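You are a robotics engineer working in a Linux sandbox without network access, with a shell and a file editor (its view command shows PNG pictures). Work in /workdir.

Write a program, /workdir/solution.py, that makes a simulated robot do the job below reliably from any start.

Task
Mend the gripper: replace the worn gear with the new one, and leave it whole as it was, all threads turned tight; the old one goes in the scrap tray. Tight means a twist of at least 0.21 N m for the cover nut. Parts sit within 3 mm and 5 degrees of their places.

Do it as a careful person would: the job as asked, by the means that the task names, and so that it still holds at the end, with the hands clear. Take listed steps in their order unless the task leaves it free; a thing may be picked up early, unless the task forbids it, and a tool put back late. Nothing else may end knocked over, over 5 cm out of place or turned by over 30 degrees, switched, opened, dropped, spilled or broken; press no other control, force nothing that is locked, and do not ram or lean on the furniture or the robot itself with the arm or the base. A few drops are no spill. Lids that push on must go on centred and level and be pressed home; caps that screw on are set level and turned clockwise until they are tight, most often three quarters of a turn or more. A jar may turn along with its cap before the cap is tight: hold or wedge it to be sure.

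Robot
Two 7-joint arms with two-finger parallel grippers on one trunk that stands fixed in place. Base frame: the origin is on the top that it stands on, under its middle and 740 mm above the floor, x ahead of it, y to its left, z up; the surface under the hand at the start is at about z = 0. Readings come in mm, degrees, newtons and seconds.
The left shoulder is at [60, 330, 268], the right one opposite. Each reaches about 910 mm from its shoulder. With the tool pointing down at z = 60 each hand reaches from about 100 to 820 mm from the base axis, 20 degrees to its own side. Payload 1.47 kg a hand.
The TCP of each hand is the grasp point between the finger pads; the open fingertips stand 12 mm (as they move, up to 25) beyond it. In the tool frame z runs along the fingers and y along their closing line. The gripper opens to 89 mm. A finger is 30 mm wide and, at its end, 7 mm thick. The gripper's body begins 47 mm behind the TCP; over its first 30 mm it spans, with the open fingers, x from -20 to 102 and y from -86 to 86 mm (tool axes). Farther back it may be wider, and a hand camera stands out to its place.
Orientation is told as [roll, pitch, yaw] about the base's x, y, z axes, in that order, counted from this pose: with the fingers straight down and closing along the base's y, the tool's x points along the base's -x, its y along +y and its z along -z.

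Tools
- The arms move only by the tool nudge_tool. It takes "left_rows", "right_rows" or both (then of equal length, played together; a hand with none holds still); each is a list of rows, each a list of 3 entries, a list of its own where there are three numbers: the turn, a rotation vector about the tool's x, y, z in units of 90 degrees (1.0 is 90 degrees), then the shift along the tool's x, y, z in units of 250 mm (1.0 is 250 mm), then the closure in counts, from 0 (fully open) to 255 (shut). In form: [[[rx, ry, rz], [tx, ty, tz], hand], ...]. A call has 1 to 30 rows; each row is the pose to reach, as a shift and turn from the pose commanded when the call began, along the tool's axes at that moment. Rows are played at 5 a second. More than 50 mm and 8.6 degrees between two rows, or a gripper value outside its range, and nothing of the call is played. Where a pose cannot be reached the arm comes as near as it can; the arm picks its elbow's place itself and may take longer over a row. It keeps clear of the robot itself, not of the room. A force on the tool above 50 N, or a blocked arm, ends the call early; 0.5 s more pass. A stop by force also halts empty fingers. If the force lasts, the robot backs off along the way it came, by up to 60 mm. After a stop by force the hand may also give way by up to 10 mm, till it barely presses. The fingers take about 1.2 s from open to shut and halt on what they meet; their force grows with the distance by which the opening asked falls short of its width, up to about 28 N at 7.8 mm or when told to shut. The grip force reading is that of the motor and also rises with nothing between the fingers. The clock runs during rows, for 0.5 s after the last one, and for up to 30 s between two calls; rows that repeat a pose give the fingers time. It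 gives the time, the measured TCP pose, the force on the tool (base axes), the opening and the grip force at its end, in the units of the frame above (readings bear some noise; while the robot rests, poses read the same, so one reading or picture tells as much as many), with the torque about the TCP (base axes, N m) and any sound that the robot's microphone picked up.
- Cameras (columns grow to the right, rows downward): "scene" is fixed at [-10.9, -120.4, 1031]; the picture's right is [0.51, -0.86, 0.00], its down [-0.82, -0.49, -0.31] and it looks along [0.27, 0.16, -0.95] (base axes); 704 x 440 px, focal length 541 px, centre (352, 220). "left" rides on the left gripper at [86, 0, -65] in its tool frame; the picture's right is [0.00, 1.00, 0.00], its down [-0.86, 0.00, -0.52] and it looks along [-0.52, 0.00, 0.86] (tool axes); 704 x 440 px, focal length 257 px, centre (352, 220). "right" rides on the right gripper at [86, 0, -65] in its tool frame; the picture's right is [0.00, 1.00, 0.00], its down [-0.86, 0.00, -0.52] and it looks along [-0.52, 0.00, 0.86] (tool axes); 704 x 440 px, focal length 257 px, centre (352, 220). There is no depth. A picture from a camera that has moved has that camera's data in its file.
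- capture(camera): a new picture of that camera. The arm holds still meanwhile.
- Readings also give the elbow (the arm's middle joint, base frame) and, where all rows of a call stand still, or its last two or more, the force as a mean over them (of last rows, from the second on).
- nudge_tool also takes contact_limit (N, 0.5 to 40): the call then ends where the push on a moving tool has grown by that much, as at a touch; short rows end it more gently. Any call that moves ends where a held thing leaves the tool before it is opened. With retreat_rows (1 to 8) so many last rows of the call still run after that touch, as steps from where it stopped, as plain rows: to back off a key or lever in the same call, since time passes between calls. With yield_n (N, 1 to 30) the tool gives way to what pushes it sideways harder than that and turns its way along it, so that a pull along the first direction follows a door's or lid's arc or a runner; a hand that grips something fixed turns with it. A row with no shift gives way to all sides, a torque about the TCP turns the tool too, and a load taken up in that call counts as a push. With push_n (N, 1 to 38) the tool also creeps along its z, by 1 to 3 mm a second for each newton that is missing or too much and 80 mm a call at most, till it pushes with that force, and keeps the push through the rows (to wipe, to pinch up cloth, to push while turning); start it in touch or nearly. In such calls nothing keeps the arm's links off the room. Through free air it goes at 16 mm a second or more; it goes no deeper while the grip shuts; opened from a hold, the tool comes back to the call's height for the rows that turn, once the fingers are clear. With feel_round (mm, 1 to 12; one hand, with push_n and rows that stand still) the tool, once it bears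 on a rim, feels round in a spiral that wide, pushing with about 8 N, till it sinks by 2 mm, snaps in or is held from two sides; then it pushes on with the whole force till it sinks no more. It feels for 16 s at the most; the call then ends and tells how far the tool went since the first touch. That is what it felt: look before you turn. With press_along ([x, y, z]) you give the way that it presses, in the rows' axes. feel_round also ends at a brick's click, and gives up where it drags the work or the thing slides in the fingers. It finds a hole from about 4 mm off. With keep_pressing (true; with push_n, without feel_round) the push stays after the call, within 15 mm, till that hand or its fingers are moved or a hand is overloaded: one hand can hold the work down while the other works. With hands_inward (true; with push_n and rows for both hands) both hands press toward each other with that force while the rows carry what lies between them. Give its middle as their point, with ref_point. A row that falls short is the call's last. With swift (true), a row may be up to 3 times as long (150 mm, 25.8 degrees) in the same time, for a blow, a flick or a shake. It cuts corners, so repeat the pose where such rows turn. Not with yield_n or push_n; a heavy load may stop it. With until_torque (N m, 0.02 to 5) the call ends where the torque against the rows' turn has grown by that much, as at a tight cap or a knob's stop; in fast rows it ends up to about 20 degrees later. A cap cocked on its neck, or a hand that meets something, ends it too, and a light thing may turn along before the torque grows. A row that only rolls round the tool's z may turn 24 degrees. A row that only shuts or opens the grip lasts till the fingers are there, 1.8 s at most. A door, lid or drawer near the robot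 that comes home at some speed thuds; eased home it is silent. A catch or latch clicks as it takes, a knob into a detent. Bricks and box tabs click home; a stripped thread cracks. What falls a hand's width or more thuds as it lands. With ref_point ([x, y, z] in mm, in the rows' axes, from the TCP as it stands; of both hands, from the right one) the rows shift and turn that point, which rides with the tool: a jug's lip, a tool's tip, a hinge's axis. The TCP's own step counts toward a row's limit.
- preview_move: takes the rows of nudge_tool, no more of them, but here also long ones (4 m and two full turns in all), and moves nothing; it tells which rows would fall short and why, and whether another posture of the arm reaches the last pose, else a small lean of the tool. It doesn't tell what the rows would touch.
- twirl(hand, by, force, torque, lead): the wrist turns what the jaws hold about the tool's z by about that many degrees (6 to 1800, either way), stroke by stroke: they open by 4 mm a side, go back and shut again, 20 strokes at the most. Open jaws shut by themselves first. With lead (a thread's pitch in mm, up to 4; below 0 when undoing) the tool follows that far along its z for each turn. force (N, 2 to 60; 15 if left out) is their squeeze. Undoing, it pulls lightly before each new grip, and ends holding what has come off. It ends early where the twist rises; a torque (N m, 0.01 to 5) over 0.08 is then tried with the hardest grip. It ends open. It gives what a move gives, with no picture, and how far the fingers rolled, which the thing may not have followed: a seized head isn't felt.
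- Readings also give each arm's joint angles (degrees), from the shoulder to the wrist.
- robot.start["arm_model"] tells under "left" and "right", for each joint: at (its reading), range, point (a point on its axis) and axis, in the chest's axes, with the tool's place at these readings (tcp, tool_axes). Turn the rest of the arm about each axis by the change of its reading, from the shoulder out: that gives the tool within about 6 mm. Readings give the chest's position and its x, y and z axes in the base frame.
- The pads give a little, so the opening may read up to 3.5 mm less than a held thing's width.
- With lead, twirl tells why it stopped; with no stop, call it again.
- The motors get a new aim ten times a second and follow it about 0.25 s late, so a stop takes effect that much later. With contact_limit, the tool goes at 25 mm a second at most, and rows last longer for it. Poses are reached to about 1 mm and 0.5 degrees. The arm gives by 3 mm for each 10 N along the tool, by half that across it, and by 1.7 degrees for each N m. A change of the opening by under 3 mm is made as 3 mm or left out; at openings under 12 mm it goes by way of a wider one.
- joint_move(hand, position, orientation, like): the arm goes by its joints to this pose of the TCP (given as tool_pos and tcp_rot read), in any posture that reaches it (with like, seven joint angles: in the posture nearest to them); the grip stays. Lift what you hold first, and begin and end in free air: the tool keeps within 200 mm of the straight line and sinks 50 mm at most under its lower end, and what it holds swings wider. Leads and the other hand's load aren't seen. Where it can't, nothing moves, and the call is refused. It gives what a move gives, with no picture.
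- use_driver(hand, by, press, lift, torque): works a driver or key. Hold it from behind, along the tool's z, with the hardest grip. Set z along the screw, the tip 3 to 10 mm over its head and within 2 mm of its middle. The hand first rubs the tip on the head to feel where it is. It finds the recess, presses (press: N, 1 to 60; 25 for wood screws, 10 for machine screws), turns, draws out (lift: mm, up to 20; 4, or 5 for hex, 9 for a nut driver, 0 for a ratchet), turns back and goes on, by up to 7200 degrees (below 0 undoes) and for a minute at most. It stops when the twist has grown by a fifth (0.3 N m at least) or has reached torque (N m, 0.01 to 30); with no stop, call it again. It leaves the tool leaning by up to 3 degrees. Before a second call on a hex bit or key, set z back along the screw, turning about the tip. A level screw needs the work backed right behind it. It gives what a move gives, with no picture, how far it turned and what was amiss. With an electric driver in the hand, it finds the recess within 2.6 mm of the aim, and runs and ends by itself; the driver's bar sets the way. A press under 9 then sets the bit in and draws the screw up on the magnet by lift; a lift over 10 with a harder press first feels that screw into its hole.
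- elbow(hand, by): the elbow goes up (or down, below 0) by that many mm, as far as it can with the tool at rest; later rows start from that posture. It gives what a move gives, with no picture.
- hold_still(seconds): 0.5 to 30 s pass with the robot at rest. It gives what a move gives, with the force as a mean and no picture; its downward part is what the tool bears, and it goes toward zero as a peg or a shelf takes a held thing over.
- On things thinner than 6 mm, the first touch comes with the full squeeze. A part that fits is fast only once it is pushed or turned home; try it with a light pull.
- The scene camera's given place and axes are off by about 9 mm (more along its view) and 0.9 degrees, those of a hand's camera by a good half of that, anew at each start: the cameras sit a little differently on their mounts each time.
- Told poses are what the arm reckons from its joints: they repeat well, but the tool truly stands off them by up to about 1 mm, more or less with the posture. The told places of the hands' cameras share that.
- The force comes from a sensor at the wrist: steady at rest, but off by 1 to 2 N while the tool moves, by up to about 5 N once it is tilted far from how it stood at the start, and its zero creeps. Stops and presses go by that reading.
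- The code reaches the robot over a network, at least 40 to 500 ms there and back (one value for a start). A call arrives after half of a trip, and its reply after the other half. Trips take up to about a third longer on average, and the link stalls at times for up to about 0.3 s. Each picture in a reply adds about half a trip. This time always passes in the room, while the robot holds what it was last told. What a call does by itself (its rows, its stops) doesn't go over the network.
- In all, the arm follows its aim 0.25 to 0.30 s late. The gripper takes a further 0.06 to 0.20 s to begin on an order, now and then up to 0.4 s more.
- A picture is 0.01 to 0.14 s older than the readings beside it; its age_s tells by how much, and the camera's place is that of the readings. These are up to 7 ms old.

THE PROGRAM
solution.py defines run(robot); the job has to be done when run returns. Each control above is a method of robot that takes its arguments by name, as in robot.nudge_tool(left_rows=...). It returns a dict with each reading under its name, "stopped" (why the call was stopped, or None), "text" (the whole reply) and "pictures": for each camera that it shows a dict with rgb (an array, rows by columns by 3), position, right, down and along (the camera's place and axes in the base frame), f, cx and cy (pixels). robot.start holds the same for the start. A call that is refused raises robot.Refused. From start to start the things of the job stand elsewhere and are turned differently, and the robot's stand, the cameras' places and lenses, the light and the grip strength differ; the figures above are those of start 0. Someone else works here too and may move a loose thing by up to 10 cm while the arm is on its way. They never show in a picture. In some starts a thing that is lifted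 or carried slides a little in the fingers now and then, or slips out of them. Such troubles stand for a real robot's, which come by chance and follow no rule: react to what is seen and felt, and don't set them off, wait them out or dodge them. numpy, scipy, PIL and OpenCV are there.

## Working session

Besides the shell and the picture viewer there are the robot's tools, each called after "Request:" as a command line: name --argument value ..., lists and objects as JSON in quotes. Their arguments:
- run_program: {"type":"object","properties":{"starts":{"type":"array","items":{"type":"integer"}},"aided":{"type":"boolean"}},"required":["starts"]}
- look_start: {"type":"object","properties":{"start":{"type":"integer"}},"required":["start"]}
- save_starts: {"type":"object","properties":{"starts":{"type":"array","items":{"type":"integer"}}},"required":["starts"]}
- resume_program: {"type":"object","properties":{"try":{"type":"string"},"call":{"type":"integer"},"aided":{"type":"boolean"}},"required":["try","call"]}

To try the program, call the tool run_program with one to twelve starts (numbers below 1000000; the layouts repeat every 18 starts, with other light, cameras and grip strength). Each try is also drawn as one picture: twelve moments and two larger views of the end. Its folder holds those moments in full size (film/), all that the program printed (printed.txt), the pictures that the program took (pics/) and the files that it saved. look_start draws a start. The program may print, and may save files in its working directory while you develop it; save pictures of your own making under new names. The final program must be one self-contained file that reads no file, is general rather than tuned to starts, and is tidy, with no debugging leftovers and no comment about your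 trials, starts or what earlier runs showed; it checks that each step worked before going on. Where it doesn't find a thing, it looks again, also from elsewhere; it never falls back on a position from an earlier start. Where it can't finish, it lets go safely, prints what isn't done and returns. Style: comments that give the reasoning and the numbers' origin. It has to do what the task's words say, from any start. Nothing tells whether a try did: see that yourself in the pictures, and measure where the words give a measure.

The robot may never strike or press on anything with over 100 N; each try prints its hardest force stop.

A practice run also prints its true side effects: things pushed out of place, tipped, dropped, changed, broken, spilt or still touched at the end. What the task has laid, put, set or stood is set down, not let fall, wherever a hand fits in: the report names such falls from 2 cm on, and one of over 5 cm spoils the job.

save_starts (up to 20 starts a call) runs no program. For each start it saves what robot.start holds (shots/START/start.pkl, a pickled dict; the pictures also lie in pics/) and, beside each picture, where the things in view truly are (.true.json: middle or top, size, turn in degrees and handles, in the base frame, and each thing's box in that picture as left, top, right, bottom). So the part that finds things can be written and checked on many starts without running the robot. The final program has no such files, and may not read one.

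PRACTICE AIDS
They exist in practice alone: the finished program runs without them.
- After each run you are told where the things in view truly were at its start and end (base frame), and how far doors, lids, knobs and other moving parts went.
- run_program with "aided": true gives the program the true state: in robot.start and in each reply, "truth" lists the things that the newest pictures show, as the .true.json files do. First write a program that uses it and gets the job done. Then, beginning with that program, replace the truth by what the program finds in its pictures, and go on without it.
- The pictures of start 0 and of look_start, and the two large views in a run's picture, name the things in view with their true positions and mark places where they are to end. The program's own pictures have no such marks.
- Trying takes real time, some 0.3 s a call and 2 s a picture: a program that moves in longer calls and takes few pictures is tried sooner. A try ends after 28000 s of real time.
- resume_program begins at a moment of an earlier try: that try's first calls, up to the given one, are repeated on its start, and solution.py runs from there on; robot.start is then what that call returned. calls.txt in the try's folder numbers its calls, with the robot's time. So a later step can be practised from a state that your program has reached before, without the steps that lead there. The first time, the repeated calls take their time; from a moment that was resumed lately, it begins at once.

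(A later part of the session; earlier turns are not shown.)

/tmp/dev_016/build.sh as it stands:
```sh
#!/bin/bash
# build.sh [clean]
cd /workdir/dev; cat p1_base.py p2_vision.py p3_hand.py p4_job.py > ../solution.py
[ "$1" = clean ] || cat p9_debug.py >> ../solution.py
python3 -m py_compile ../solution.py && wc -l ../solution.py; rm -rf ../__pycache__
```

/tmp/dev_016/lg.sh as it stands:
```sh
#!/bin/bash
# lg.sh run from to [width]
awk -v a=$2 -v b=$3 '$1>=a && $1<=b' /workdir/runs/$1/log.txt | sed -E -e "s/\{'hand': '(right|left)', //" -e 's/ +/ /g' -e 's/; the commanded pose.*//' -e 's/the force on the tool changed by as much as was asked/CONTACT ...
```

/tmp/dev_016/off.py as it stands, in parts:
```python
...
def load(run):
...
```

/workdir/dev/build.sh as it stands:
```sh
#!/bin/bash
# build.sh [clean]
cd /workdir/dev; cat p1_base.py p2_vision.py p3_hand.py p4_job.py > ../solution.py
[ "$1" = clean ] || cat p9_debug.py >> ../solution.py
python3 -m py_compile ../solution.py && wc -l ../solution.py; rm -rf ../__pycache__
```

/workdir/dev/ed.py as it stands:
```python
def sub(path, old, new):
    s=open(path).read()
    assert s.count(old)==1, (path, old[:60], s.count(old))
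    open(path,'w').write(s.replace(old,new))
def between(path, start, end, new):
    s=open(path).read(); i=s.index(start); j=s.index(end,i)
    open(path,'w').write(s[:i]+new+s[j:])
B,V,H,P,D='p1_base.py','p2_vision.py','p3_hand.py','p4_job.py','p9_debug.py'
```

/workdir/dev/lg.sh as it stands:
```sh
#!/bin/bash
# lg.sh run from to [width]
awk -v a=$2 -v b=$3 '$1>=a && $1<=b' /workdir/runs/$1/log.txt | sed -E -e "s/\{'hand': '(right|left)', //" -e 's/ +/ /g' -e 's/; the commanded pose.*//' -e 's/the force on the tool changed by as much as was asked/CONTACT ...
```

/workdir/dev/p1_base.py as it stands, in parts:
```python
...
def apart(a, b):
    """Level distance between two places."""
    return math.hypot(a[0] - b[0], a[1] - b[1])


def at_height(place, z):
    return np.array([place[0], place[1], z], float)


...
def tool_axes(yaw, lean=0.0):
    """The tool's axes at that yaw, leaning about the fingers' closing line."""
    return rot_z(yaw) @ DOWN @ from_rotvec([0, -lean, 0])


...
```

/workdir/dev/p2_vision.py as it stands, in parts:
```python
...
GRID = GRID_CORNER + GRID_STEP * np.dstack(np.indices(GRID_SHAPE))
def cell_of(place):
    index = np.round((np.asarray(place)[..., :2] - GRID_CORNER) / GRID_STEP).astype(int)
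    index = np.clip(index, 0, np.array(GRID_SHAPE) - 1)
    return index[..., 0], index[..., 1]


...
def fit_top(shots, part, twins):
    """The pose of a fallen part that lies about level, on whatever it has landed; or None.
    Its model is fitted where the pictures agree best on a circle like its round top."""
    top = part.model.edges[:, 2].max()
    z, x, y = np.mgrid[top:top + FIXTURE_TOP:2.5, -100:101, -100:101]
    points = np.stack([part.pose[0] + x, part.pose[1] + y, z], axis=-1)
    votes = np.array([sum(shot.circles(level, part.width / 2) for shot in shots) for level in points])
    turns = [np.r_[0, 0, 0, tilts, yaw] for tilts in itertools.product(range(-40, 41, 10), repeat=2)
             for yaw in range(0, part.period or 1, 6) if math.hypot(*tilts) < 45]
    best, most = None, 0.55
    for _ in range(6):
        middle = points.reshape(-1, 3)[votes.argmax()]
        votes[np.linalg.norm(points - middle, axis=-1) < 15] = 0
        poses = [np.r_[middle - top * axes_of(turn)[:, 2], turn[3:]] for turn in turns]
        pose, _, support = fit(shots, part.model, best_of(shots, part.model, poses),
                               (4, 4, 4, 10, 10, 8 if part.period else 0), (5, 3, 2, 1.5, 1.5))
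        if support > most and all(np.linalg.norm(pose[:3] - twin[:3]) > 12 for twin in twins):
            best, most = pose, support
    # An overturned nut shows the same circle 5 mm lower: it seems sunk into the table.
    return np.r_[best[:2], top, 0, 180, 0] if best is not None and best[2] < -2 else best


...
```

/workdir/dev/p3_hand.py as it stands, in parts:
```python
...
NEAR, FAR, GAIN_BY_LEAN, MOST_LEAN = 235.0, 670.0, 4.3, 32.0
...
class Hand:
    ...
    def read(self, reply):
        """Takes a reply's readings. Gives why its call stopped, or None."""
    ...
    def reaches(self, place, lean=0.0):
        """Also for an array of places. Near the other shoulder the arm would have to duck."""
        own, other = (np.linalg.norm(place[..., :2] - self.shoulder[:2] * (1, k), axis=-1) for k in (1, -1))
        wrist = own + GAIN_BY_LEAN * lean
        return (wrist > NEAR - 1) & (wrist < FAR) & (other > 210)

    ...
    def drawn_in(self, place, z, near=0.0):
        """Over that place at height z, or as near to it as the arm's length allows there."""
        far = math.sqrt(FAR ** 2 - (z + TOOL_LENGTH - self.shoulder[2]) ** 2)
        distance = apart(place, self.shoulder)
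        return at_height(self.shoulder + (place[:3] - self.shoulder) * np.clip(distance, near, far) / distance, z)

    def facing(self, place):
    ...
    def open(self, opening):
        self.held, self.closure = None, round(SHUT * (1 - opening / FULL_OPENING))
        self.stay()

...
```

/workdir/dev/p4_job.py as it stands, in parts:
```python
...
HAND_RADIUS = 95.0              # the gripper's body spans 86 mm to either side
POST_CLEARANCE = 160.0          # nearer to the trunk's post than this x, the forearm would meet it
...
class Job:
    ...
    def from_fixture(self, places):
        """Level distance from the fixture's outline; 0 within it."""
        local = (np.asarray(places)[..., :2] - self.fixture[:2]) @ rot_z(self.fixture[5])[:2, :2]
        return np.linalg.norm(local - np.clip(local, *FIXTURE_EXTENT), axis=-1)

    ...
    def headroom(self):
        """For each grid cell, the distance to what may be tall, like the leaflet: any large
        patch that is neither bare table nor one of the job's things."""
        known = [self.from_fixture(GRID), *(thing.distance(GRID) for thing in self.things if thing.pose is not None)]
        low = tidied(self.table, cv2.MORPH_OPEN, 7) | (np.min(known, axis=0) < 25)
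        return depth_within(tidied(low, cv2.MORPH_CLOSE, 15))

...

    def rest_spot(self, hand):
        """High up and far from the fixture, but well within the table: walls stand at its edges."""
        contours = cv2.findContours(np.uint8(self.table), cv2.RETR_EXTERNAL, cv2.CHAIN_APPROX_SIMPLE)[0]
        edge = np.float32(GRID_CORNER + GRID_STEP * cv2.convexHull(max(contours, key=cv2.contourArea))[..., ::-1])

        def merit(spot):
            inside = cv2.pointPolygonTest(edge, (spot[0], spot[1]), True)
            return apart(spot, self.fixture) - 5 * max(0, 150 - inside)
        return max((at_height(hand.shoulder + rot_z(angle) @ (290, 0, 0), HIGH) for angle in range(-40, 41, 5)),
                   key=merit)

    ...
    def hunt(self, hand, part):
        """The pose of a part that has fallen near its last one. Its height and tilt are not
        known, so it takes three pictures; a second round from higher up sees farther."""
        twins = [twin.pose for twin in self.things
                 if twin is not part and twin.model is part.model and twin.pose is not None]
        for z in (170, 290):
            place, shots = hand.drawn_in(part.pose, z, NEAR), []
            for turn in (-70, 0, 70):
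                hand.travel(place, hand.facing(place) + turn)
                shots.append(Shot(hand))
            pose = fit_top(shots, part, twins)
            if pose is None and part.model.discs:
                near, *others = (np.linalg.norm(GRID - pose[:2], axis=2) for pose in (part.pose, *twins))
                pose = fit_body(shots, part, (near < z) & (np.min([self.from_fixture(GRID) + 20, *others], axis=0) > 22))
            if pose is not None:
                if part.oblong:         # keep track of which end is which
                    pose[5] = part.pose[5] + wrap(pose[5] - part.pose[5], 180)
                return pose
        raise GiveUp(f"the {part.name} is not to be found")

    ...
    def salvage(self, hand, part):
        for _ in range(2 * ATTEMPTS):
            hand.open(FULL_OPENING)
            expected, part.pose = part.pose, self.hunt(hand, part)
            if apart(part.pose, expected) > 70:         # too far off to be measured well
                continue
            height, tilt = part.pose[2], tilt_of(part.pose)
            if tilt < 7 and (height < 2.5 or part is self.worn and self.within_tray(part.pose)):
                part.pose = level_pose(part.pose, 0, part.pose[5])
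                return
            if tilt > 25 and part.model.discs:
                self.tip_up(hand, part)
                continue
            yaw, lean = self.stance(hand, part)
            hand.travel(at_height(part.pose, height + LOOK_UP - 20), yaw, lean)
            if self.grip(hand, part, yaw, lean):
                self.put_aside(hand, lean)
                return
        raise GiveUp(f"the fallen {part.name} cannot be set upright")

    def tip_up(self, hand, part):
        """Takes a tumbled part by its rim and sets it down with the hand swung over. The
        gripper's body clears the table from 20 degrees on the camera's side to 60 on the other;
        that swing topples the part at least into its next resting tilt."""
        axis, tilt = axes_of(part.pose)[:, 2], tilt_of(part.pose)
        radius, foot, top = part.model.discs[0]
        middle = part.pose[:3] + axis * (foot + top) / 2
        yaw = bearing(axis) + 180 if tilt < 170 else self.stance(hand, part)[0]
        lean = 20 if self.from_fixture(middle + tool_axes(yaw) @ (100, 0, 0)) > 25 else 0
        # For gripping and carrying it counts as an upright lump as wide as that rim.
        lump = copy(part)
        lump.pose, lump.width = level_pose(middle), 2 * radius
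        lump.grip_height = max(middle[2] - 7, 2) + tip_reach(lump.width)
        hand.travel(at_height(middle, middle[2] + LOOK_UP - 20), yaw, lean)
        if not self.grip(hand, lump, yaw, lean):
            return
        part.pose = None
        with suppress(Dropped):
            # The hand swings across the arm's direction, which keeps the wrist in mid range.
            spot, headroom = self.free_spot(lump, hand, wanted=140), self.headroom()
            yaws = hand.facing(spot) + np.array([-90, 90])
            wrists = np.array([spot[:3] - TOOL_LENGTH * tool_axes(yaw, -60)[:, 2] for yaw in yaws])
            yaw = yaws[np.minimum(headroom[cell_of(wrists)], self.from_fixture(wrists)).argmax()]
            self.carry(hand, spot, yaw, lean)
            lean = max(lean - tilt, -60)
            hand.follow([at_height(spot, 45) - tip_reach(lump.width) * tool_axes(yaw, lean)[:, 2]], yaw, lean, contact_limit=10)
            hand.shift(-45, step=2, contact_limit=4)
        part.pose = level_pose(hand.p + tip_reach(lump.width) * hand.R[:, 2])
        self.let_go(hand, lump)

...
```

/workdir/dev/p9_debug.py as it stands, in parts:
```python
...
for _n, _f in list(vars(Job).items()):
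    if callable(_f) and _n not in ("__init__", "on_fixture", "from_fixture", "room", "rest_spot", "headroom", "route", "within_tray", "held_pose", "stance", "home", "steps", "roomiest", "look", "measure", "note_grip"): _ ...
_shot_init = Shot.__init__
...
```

```bash
cd /workdir; python3 dev/drops.py 024; python3 dev/sum.py 024; grep -c "> tip_up" runs/024*/log.txt
```

```text
024_start0
   71 first nut at(446,-90) [[375, 182, 63] z55 y-90 t0; [502, -234, 8] z0 y-138 t0] hunt(506,-241,z5,t41) hunt(503,-234,z2,t3) ok
   106 first nut at(500,-230) [[375, 182, 63] z55 y-90 t0; [497, -201, 8] z0 y-57 t0] hunt(498,-200,z2,t4) ok
   127 first nut at(476,-118) [[375, 182, 63] z55 y-90 t0; [462, -90, 8] z0 y62 t0] hunt(464,-90,z2,t3) ok
   148 first nut at(450,-92) [[375, 182, 63] z55 y-90 t0; [433, -67, 8] z0 y156 t0] hunt(434,-66,z2,t3) ok
024_start1
   115 first nut at(336,-332) [[278, -30, 63] z55 y-45 t0; [274, -280, 8] z0 y83 t0] hunt(274,-281,z-0,t2) ok
   148 first nut at(352,-326) [[278, -30, 63] z55 y-45 t0; [333, -369, 8] z0 y100 t0] hunt(333,-370,z-0,t1) hunt(334,-370,z1,t3) ok
   176 first nut at(334,-366) [[278, -30, 63] z55 y-45 t0; [328, -320, 13] z-4 y-109 t90] hunt(336,-324,z14,t90) grip=T hunt(329,-356,z-0,t1) ok
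   215 first nut at(330,-346) [[278, -30, 63] z55 y-45 t0; [330, -344, 8] z0 y-164 t0] hunt(330,-344,z-0,t1) ok
024_start4
   72 first nut at(302,-78) [[275, 182, 63] z55 y-90 t0; [371, -114, 13] z-6 y-123 t90] hunt(365,-111,z14,t90) hunt(363,-111,z14,t90) grip=T hunt(422,-297,z1,t2) ok
   119 first nut at(418,-290) [[275, 182, 63] z55 y-90 t0; [410, -267, 11] z-6 y52 t41] hunt(410,-267,z16,t180) grip=T hunt(423,-278,z16,t180) grip=F hunt(498,-298,z16,t180) hunt(499,-299,z16,t180) grip=T hunt(506,-310,z14,t90) grip=T hunt(498,-293,z-1,t1) ok
   222 first nut at(498,-292) [[275, 182, 63] z55 y-90 t0; [500, -301, 8] z0 y-69 t0] hunt(499,-301,z-0,t2) ok
   243 first nut at(498,-300) [[275, 182, 63] z55 y-90 t0; [407, -430, 13] z0 y80 t90] hunt(398,-428,z14,t90) hunt(398,-430,z14,t90) grip=T hunt(415,-345,z1,t4) ok
024_start9
   74 first nut at(430,-90) [[375, 182, 63] z55 y-90 t0; [390, -235, 13] z-4 y79 t90] hunt(394,-239,z5,t41) hunt(392,-238,z5,t41) grip=F hunt(394,-234,z5,t41) grip=F hunt(395,-236,z5,t41) grip=F hunt(395,-236,z5,t41) grip=F hunt(382,-239,z5,t41) grip=F hunt(384,-234,z14,t90) grip=F hunt(384,-234,z14,t90) grip=F hunt(384,-234,z14,t90) grip=T hunt(490,-116,z1,t3) ok
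   231 first nut at(472,-90) [[375, 182, 63] z55 y-90 t0; [636, 0, 13] z-6 y-77 t90] hunt(628,0,z14,t90) hunt(628,-2,z14,t90) fail the right arm's wa
024_start0 g 28.5 -880 -910 -550H
      20:bring_near 71:retrieve 73:hunt 89:hunt 106:retrieve 108:hunt 127:retrieve 129:hunt 148:retrieve 150:hunt
024_start1 g 28.4 -870 -870 -510H
      20:bring_near 55:retrieve 57:hunt 76:hunt 96:hunt 115:retrieve 117:hunt 125:bring_near 148:retrieve 150:hunt 159:hunt 176:retrieve 178:hunt 199:hunt 215:retrieve 217:hunt
024_start4 g 28.6 -880 -880 -560H
      22:bring_near 72:retrieve 74:hunt 83:hunt 101:hunt 119:retrieve 121:hunt 141:hunt 156:grip=False 157:hunt 165:hunt 183:hunt 203:hunt 222:retrieve 224:hunt 243:retrieve 245:hunt 261:hunt 279:hunt
024_start9 g 28.6 -910 -910 -370H
      22:bring_near 74:retrieve 76:hunt 92:hunt 102:reach_for=False 104:grip=False 105:hunt 118:reach_for=False 120:grip=False 121:hunt 132:reach_for=False 134:grip=False 135:hunt 147:reach_for=False 149:grip=False 150:hunt 162:reach_for=False 164:grip=False 165:hunt 176:reach_for=False 178:grip=False 179:hunt 190:reach_for=False 192:grip=False 193:hunt 212:hunt 231:retrieve 233:hunt 249:hunt 257:! tip_up GiveUp("the right arm's way is not free (the arm fell short)") 257:short 257:short 257:short 257:short
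runs/024_start0/log.txt:0
runs/024_start1/log.txt:3
runs/024_start4/log.txt:6
runs/024_start9/log.txt:9
```

```bash
cd /workdir; python3 - <<'E'
import pickle
for run in ('024_start4','024_start9'):
    last=None
    for r in pickle.load(open(f'runs/{run}/rec.pkl','rb')):
        for t in r['truth'] or []:
            if 'leaflet' in t['name'] and 'centre' in t:
                k=(tuple(t['centre']),t['yaw'])
                if k!=last: print(run,r['n'],k,t.get('size'),r['ctx']); last=k
E
dev/lg.sh 024_start4 121 127 | grep "fit" | cut -c1-150; dev/lg.sh 024_start4 72 101 | grep -v "TRUE\| fit (" | cut -c1-170
```

```text
024_start4 7 ((527.0, 45.0, 133.0), -92.0) [420.0, 193.0, 265.0] ['survey']
024_start4 104 ((529.0, 50.0, 133.0), -91.0) [420.0, 193.0, 265.0] ['retrieve', 'salvage', 'hunt']
024_start4 187 ((526.0, 50.0, 133.0), -92.0) [420.0, 193.0, 265.0] ['retrieve', 'salvage', 'hunt']
024_start4 207 ((527.0, 52.0, 133.0), -92.0) [420.0, 193.0, 265.0] ['retrieve', 'salvage', 'hunt']
024_start9 11 ((603.0, 234.0, 133.0), -74.0) [420.0, 193.0, 265.0] ['survey', 'calibrate']
024_start9 251 ((610.0, 236.0, 133.0), -72.0) [420.0, 193.0, 265.0] ['retrieve', 'salvage', 'hunt']
024_start9 253 ((603.0, 249.0, 133.0), -72.0) [420.0, 193.0, 265.0] ['retrieve', 'salvage', 'hunt']
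024_start9 255 ((577.0, 280.0, 133.0), -73.0) [420.0, 193.0, 265.0] ['retrieve', 'salvage', 'hunt']
 72 330.7 . nudge r 2r p [301.5, -77.9, 73.9] [-0.2, 60.1, -44.0] w 35.6 g 0.0 F [-1.4, -0.3, 1.6] Tz -0.15 e 341 q [-62, 73, 74, 138, -21, 56, -99] 
 72 330.7 DROP first nut [302. -78. 0. 0. 0. 90.]
 72 330.7 > retrieve (right) 
 73 332.3 . nudge r 4r p [301.8, -78.0, 114.7] [-0.2, 60.0, -43.9] w 35.6 g 0.1 F [-1.4, -0.1, 1.5] Tz -0.14 e 354 q [-65, 71, 81, 139, -18, 59, -96] 
 73 332.3 > salvage (right,first nut) 
 74 334.2 . nudge r 2r p [301.8, -77.9, 114.6] [-0.2, 60.1, -43.9] w 88.8 g 0.1 F [-1.4, -0.3, 1.4] Tz -0.15 e 354 q [-65, 71, 81, 139, -18, 59, -96] 
 74 334.2 > hunt (right,first nut) 
 75 335.6 . nudge r 3r p [301.4, -77.8, 170.5] [-0.1, 60.0, -43.9] w 88.8 g 0.0 F [-1.5, -0.2, 1.5] Tz -0.15 e 367 q [-68, 70, 90, 139, -13, 63, -92] 
 76 343.2 . nudge r 25r p [288.4, -65.2, 170.3] [0.1, 13.7, -164.6] w 88.8 g 0.1 F [-0.5, 0.4, 0.6] Tz -0.01 e 437 q [-14, -60, 63, 152, 54, 61, -4] 
 77 345.6 . nudge r 8r p [284.4, -61.1, 170.1] [0.0, 0.2, 159.9] w 88.8 g 0.1 F [-0.6, 0.6, 0.9] Tz 0.0 e 449 q [-27, -56, 66, 142, 51, 76, 28] 
 79 349.0 . nudge r 12r p [284.0, -61.4, 169.6] [-0.1, -0.1, -129.8] w 88.8 g 0.2 F [-0.9, 0.7, 0.6] Tz 0.01 e 502 q [-18, -42, 62, 143, 40, 66, -33] 
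 81 352.4 . nudge r 12r p [284.0, -61.4, 169.9] [-0.1, 0.0, -59.9] w 88.8 g 0.0 F [-0.6, 0.6, 0.5] Tz 0.01 e 535 q [-5, -31, 52, 145, 29, 59, -93] 
 82 352.4 fit_top None
 82 352.4 fit_body [ 364.91 -110.75 13.8 45. 77.94 0. ]
 82 352.4 < hunt [ 364.91 -110.75 13.8 45. 77.94 0. ]
 83 355.5 . nudge r 2r p [284.0, -61.4, 170.0] [-0.1, 0.0, -59.9] w 88.8 g 0.1 F [-0.6, 0.7, 0.7] Tz 0.01 e 535 q [-6, -31, 52, 145, 29, 59, -93] 
 83 355.5 > hunt (right,first nut) 
 84 361.1 . nudge r 24r p [365.2, -110.6, 169.9] [0.0, -0.1, 145.9] w 88.8 g 0.1 F [-0.9, 0.4, 0.9] Tz 0.0 e 473 q [-45, -49, 70, 138, 48, 72, 31] 
 86 364.3 . nudge r 11r p [365.0, -110.3, 169.7] [-0.1, 0.1, -144.4] w 88.8 g 0.1 F [-0.8, 0.6, 0.9] Tz 0.01 e 520 q [-36, -35, 66, 139, 36, 62, -29] 
 88 367.8 . nudge r 12r p [364.7, -110.4, 169.9] [-0.1, 0.1, -74.1] w 88.8 g 0.1 F [-0.7, 0.5, 0.8] Tz 0.01 e 548 q [-22, -24, 55, 140, 24, 56, -89] 
 89 367.8 fit_top None
 89 367.8 fit_body [ 362.91 -110.75 13.8 45. 77.94 0. ]
 89 367.8 < hunt [ 362.91 -110.75 13.8 45. 77.94 0. ]
 89 367.8 > tip_up (right,first nut) 
 90 375.3 . nudge r 24r p [372.0, -116.6, 108.5] [0.1, -19.9, 150.1] w 88.8 g 0.1 F [-0.7, 0.3, 1.0] Tz 0.01 e 518 q [-70, -31, 91, 133, 48, 72, 21] 
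 90 375.3 > grip (right,first nut,150.00,20) 
 90 375.3 > reach_for (right,first nut,150.00,20) 
 91 377.0 . nudge r 2r p [371.9, -116.5, 108.5] [0.1, -20.0, 150.1] w 48.0 g 0.0 F [-0.8, 0.5, 1.1] Tz 0.02 e 518 q [-70, -31, 91, 133, 48, 72, 21] 
 92 378.6 . nudge r 4r p [379.3, -120.1, 64.6] [-0.1, -19.8, 149.7] w 48.0 g 0.0 F [-1.0, 0.2, 1.0] Tz 0.0 e 506 q [-80, -34, 102, 133, 53, 68, 16] 
 93 381.1 . nudge r 8r {'contact_limit': 8} p [379.1, -120.2, 34.3] [-0.2, -19.8, 149.7] w 48.0 g 0.1 F [-1.2, -0.4, 0.8] Tz -0.08 e 493 q [-85, -37, 109, 133, 58, 66, 13
 93 381.1 < reach_for True
 94 382.8 . nudge r 2r p [379.4, -120.0, 34.3] [-0.3, -19.8, 149.9] w 27.9 g 28.1 F [-1.0, 0.5, 1.3] Tz -0.01 e 493 q [-85, -37, 109, 133, 58, 66, 13] 
 94 382.8 < grip True
 94 382.8 > free_spot (first nut,right) {'wanted': 140}
 94 382.8 < free_spot [ 422. -302. 0. 0. 0. 0.]
 94 382.8 > carry (right,[ 422. -302. 0. 0. 0. 0.],94.42,20) 
 95 385.0 . nudge r 4r p [379.0, -120.0, 73.4] [-0.3, -19.8, 150.0] w 27.9 g 28.0 F [-0.9, 0.3, 0.4] Tz -0.01 e 509 q [-79, -33, 100, 133, 52, 68, 17] 
 96 388.8 . nudge r 15r p [423.9, -310.4, 72.4] [0.2, -20.1, 94.7] w 27.9 g 27.8 F [-0.8, 0.4, 0.4] Tz -0.02 e 531 q [-98, -26, 91, 143, 56, 59, 37] 
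 97 392.8 . nudge r 13r {'contact_limit': 10} p [420.6, -281.1, 56.7] [-0.1, 60.0, 94.4] w 27.9 g 27.4 F [-0.7, 0.3, 0.2] Tz 0.1 e 358 q [-72, -69, 110, 133, 15, 56, 106]
 98 397.2 . nudge r 24r {'contact_limit': 4} p [421.1, -280.6, 26.0] [0.0, 59.9, 94.4] w 27.9 g 27.7 F [-1.0, 0.7, 1.2] Tz 0.08 e 343 q [-75, -71, 114, 132, 18, 54, 108] 
 98 397.2 > let_go (right,first nut) 
 99 398.9 . nudge r 2r p [421.1, -280.6, 26.0] [0.0, 59.9, 94.4] w 48.0 g 0.1 F [-0.7, 0.4, 0.9] Tz 0.1 e 344 q [-75, -71, 114, 132, 18, 54, 108] 
 100 400.9 . nudge r 6r p [420.6, -280.5, 115.1] [0.0, 59.9, 94.4] w 48.0 g 0.0 F [-0.6, 0.4, 0.7] Tz 0.08 e 385 q [-68, -64, 101, 134, 10, 60, 103] 
 101 403.0 . nudge r 2r p [420.6, -280.5, 114.9] [0.0, 59.9, 94.4] w 88.4 g 0.1 F [-0.6, 0.3, 0.6] Tz 0.08 e 385 q [-68, -64, 101, 134, 10, 60, 103] 
 101 403.0 > hunt (right,first nut) 
```

```bash
cd /workdir; dev/lg.sh 024_start4 119 204 | grep " fit\|TRUE\|< grip" | grep -v "sup 0\.[0-3]" | sed -E 's/TRUE.*(cover nut \[[^;]*t(41|180|90|0)); (cover nut[^;]*).*/\3/' | cut -c1-150 | uniq -f2
```

```text
 125 451.5 cover nut [410, -267, 11] z-6 y52 t41
 129 458.4 fit (shot125,shot127,shot129) ['NUT'] [ 410.36 -266.6 -2.13 6.77 -9.99 0. ] d [-0.57 -0.97 -2.62 -3.23 0.01 0. ] sup 0.56 [ 3.43 -0.29 -2.0
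 129 458.4 fit_top [ 410.36 -266.6 16. 0. 180. 0. ]
 134 471.1 < grip True
 144 495.0 cover nut [424, -278, 8] z0 y53 t180
 149 503.8 fit (shot144,shot146,shot149) ['NUT'] [ 422.55 -278.35 -5.94 0.43 0.56 0. ] d [ 0.98 2.78 -6.42 10.43 -9.44 0. ] sup 0.81 [ 3.43 -0.29 -2.0
 149 503.8 fit_top [ 422.55 -278.35 16. 0. 180. 0. ]
 156 520.6 < grip False
 160 527.2 cover nut [500, -299, 8] z0 y53 t180
 164 534.1 fit (shot160,shot162,shot164) ['NUT'] [ 498.28 -298.49 -6.12 2.06 1.31 0. ] d [ 2.49 -2.9 -6.61 -7.94 -8.69 0. ] sup 0.83 [ 3.43 -0.29 -2.0
 164 534.1 fit_top [ 498.28 -298.49 16. 0. 180. 0. ]
 167 541.6 cover nut [500, -299, 8] z0 y53 t180
 171 548.6 fit (shot167,shot169,shot171) ['NUT'] [ 498.57 -298.91 -5.25 0.28 -0.77 0. ] d [-0.71 2.35 -5.49 10.28 -0.77 0. ] sup 0.84 [ 3.43 -0.29 -2.
 171 548.6 fit_top [ 498.57 -298.91 16. 0. 180. 0. ]
 176 560.8 < grip True
 187 589.2 cover nut [506, -302, 13] z-6 y-177 t90
 191 596.1 fit (shot187,shot189,shot191) ['NUT'] [ 506.05 -289.54 5.19 51.81 -3.98 0. ] d [-1.73 0.68 1.23 11.81 6.02 0. ] sup 0.41 [ 3.43 -0.29 -2.06
 191 596.1 fit_top None
 191 596.1 fit_body [ 505.82 -310.34 13.75 -88.63 -15.63 0. ]
 196 607.1 < grip True
```

View /workdir/runs/024_start4/film.png

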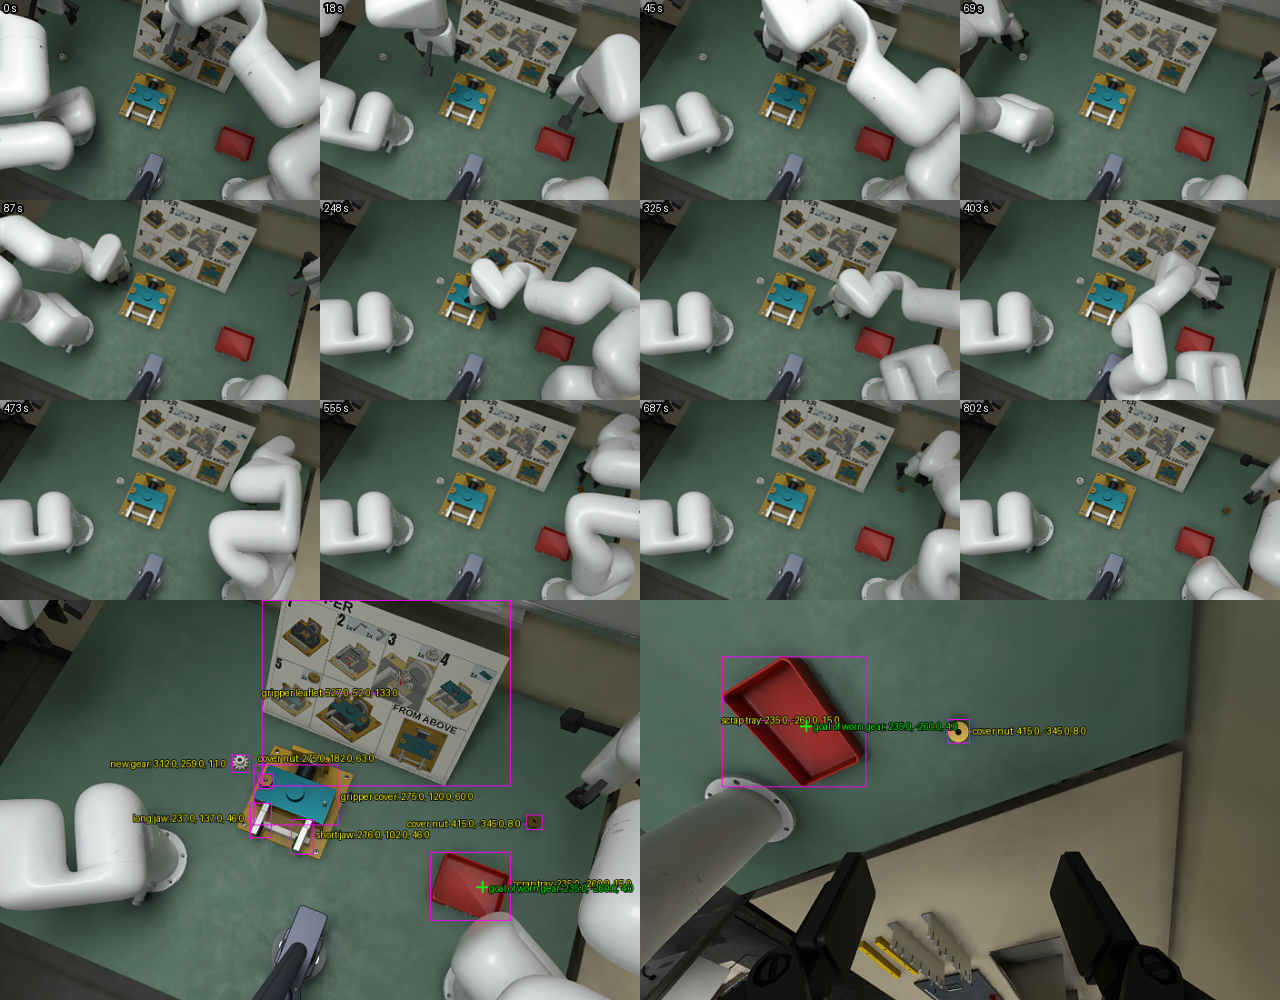

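```bash
cd /workdir; grep -h "fit (shot[0-9]*,shot[0-9]*,shot[0-9]*) \['NUT'\]" runs/02[0-4]*/log.txt | grep -v "sup 0\.[0-4]" | sed -E "s/.*\['NUT'\] (\[[^]]*\]).*(sup [0-9.]*).*/\2 \1/" | tr -s ' ' | sort | head -40
```

```text
sup 0.51 [230.5 123.43 2.84 -14.64 9.03 0. ]
sup 0.51 [262.95 -23.6 1.29 -1.12 -32. 0. ]
sup 0.51 [272.47 -27.22 0.74 -24.15 -32.12 0. ]
sup 0.52 [251.77 -51.09 1.04 -20.38 -0.59 0. ]
sup 0.52 [272.75 -26.71 0.73 -22.85 -32.6 0. ]
sup 0.52 [385.13 78.46 38.7 -28.19 4.86 0. ]
sup 0.53 [230.15 125.74 3.15 -10.23 11.15 0. ]
sup 0.53 [273.31 -25.5 0.75 -18.61 -35.39 0. ]
sup 0.54 [229.5 122.79 3.49 -15.01 11.3 0. ]
sup 0.56 [ 410.36 -266.6 -2.13 6.77 -9.99 0. ]
sup 0.57 [230.31 124.04 3.22 -14. 10.18 0. ]
sup 0.59 [435.47 -64.03 4.75 7.6 -2.15 0. ]
sup 0.60 [245.82 37.8 -0.89 -11.91 7.56 0. ]
sup 0.62 [256.84 86.55 43.46 -2.06 1.48 0. ]
sup 0.63 [256.98 86.16 43.41 -3.59 0.53 0. ]
sup 0.67 [256.99 86.56 43.11 -0.9 0.63 0. ]
sup 0.72 [412.36 -83.63 1.09 0.08 0.11 0. ]
sup 0.73 [250.29 -52.69 1.71 -21.29 1.68 0. ]
sup 0.73 [393.58 6.79 0.5 -1.37 -0.18 0. ]
sup 0.75 [217.88 171.08 1.02 2.74 1.6 0. ]
sup 0.76 [376.31 -53.3 0.56 3.07 -1.04 0. ]
sup 0.78 [ 454.7 -146.38 -4.49 2.19 1.78 0. ]
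sup 0.78 [217.82 169.1 0.83 -4.44 1.99 0. ]
sup 0.78 [251.28 -52.92 1.86 -23.15 0.41 0. ]
sup 0.78 [377.02 -52.61 1.61 4.69 -3.06 0. ]
sup 0.79 [383.89 -36.96 -5.53 -1.38 -1.56 0. ]
sup 0.80 [255.36 49.98 49.97 0.99 -1.02 0. ]
sup 0.80 [310.55 -50.72 -4.91 0.82 -0.46 0. ]
sup 0.81 [ 422.55 -278.35 -5.94 0.43 0.56 0. ]
sup 0.81 [328.61 -31.93 -4.99 0.32 -4.3 0. ]
sup 0.82 [202.15 109.75 5.08 -3.44 -0.29 0. ]
sup 0.82 [291.95 2.79 -3.86 0.83 -1.06 0. ]
sup 0.82 [430.36 -69.73 -3.57 1.79 -1.26 0. ]
sup 0.83 [ 490.01 -115.61 0.72 2.39 -1.09 0. ]
sup 0.83 [ 498.28 -298.49 -6.12 2.06 1.31 0. ]
sup 0.83 [428.59 -50.65 -4.12 1.86 -2.08 0. ]
sup 0.84 [ 268.18 -109.24 -5.44 0.08 -2.8 0. ]
sup 0.84 [ 498.57 -298.91 -5.25 0.28 -0.77 0. ]
sup 0.85 [173.52 1.95 -5.17 1.27 -0.46 0. ]
sup 0.86 [280.73 6.18 1.42 2.6 2.1 0. ]
```

```bash
cd /workdir/dev; python3 - <<'E'
exec(open('ed.py').read())
sub(V,"if best is not None and best[2] < -2 else best","if best is not None and best[2] < -3 else best")
sub(P,'''    def rest_spot(self, hand):''','''    def lookout(self, hand, place, z):
        """The nearest spot to that place, at height z, where the hand is free to turn."""
        usable = hand.reaches(GRID) & (GRID[..., 0] > POST_CLEARANCE) & (self.headroom() > HAND_RADIUS + 10)
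        distances = np.where(usable, np.linalg.norm(GRID - place[:2], axis=2), np.inf)
        return hand.drawn_in(at_height(GRID.reshape(-1, 2)[distances.argmin()], z), z)

    def rest_spot(self, hand):''')
sub(P,"place, shots = hand.drawn_in(part.pose, z, NEAR), []","place, shots = self.lookout(hand, part.pose, z), []")
sub(P,'''                return
            if tilt > 25 and part.model.discs:
''','''                return
            if self.headroom()[cell_of(part.pose)] < 45 or not hand.reaches(part.pose, MOST_LEAN / 2):
                break
            if tilt > 25 and part.model.discs:
''')
sub(P,'''        lean = 20 if self.from_fixture(middle + tool_axes(yaw) @ (100, 0, 0)) > 25 else 0
''','''        camera = middle + tool_axes(yaw) @ (100, 0, 0)
        lean = 20 if min(self.from_fixture(camera), self.headroom()[cell_of(camera)]) > 25 else 0
''')
sub(D,'"headroom", "route"','"headroom", "lookout", "route"')
E
grep -n "drawn_in" p4_job.py p3_hand.py
```

```text
p4_job.py:146:        return hand.drawn_in(at_height(GRID.reshape(-1, 2)[distances.argmin()], z), z)
p4_job.py:284:                place = hand.drawn_in(thing.pose, height + rise, NEAR)
p3_hand.py:51:    def drawn_in(self, place, z, near=0.0):
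p3_hand.py:130:            self.go([self.drawn_in(self.p, top)])
p3_hand.py:131:        self.go([self.drawn_in(place, top), place], yaw, lean)
```

```bash
cd /workdir/dev; python3 - <<'E'
exec(open('ed.py').read())
sub(P,"place = hand.drawn_in(thing.pose, height + rise, NEAR)","place = self.lookout(hand, thing.pose, height + rise)")
sub(H,"def drawn_in(self, place, z, near=0.0):","def drawn_in(self, place, z):")
sub(H,'''        distance = apart(place, self.shoulder)
        return at_height(self.shoulder + (place[:3] - self.shoulder) * np.clip(distance, near, far) / distance, z)
''','''        return at_height(self.shoulder + (place[:3] - self.shoulder) * min(1, far / apart(place, self.shoulder)), z)
''')
E
./build.sh; rm -rf /tmp/dev_025; cp -r /workdir/dev /tmp/dev_025
```

```text
1412 ../solution.py
```

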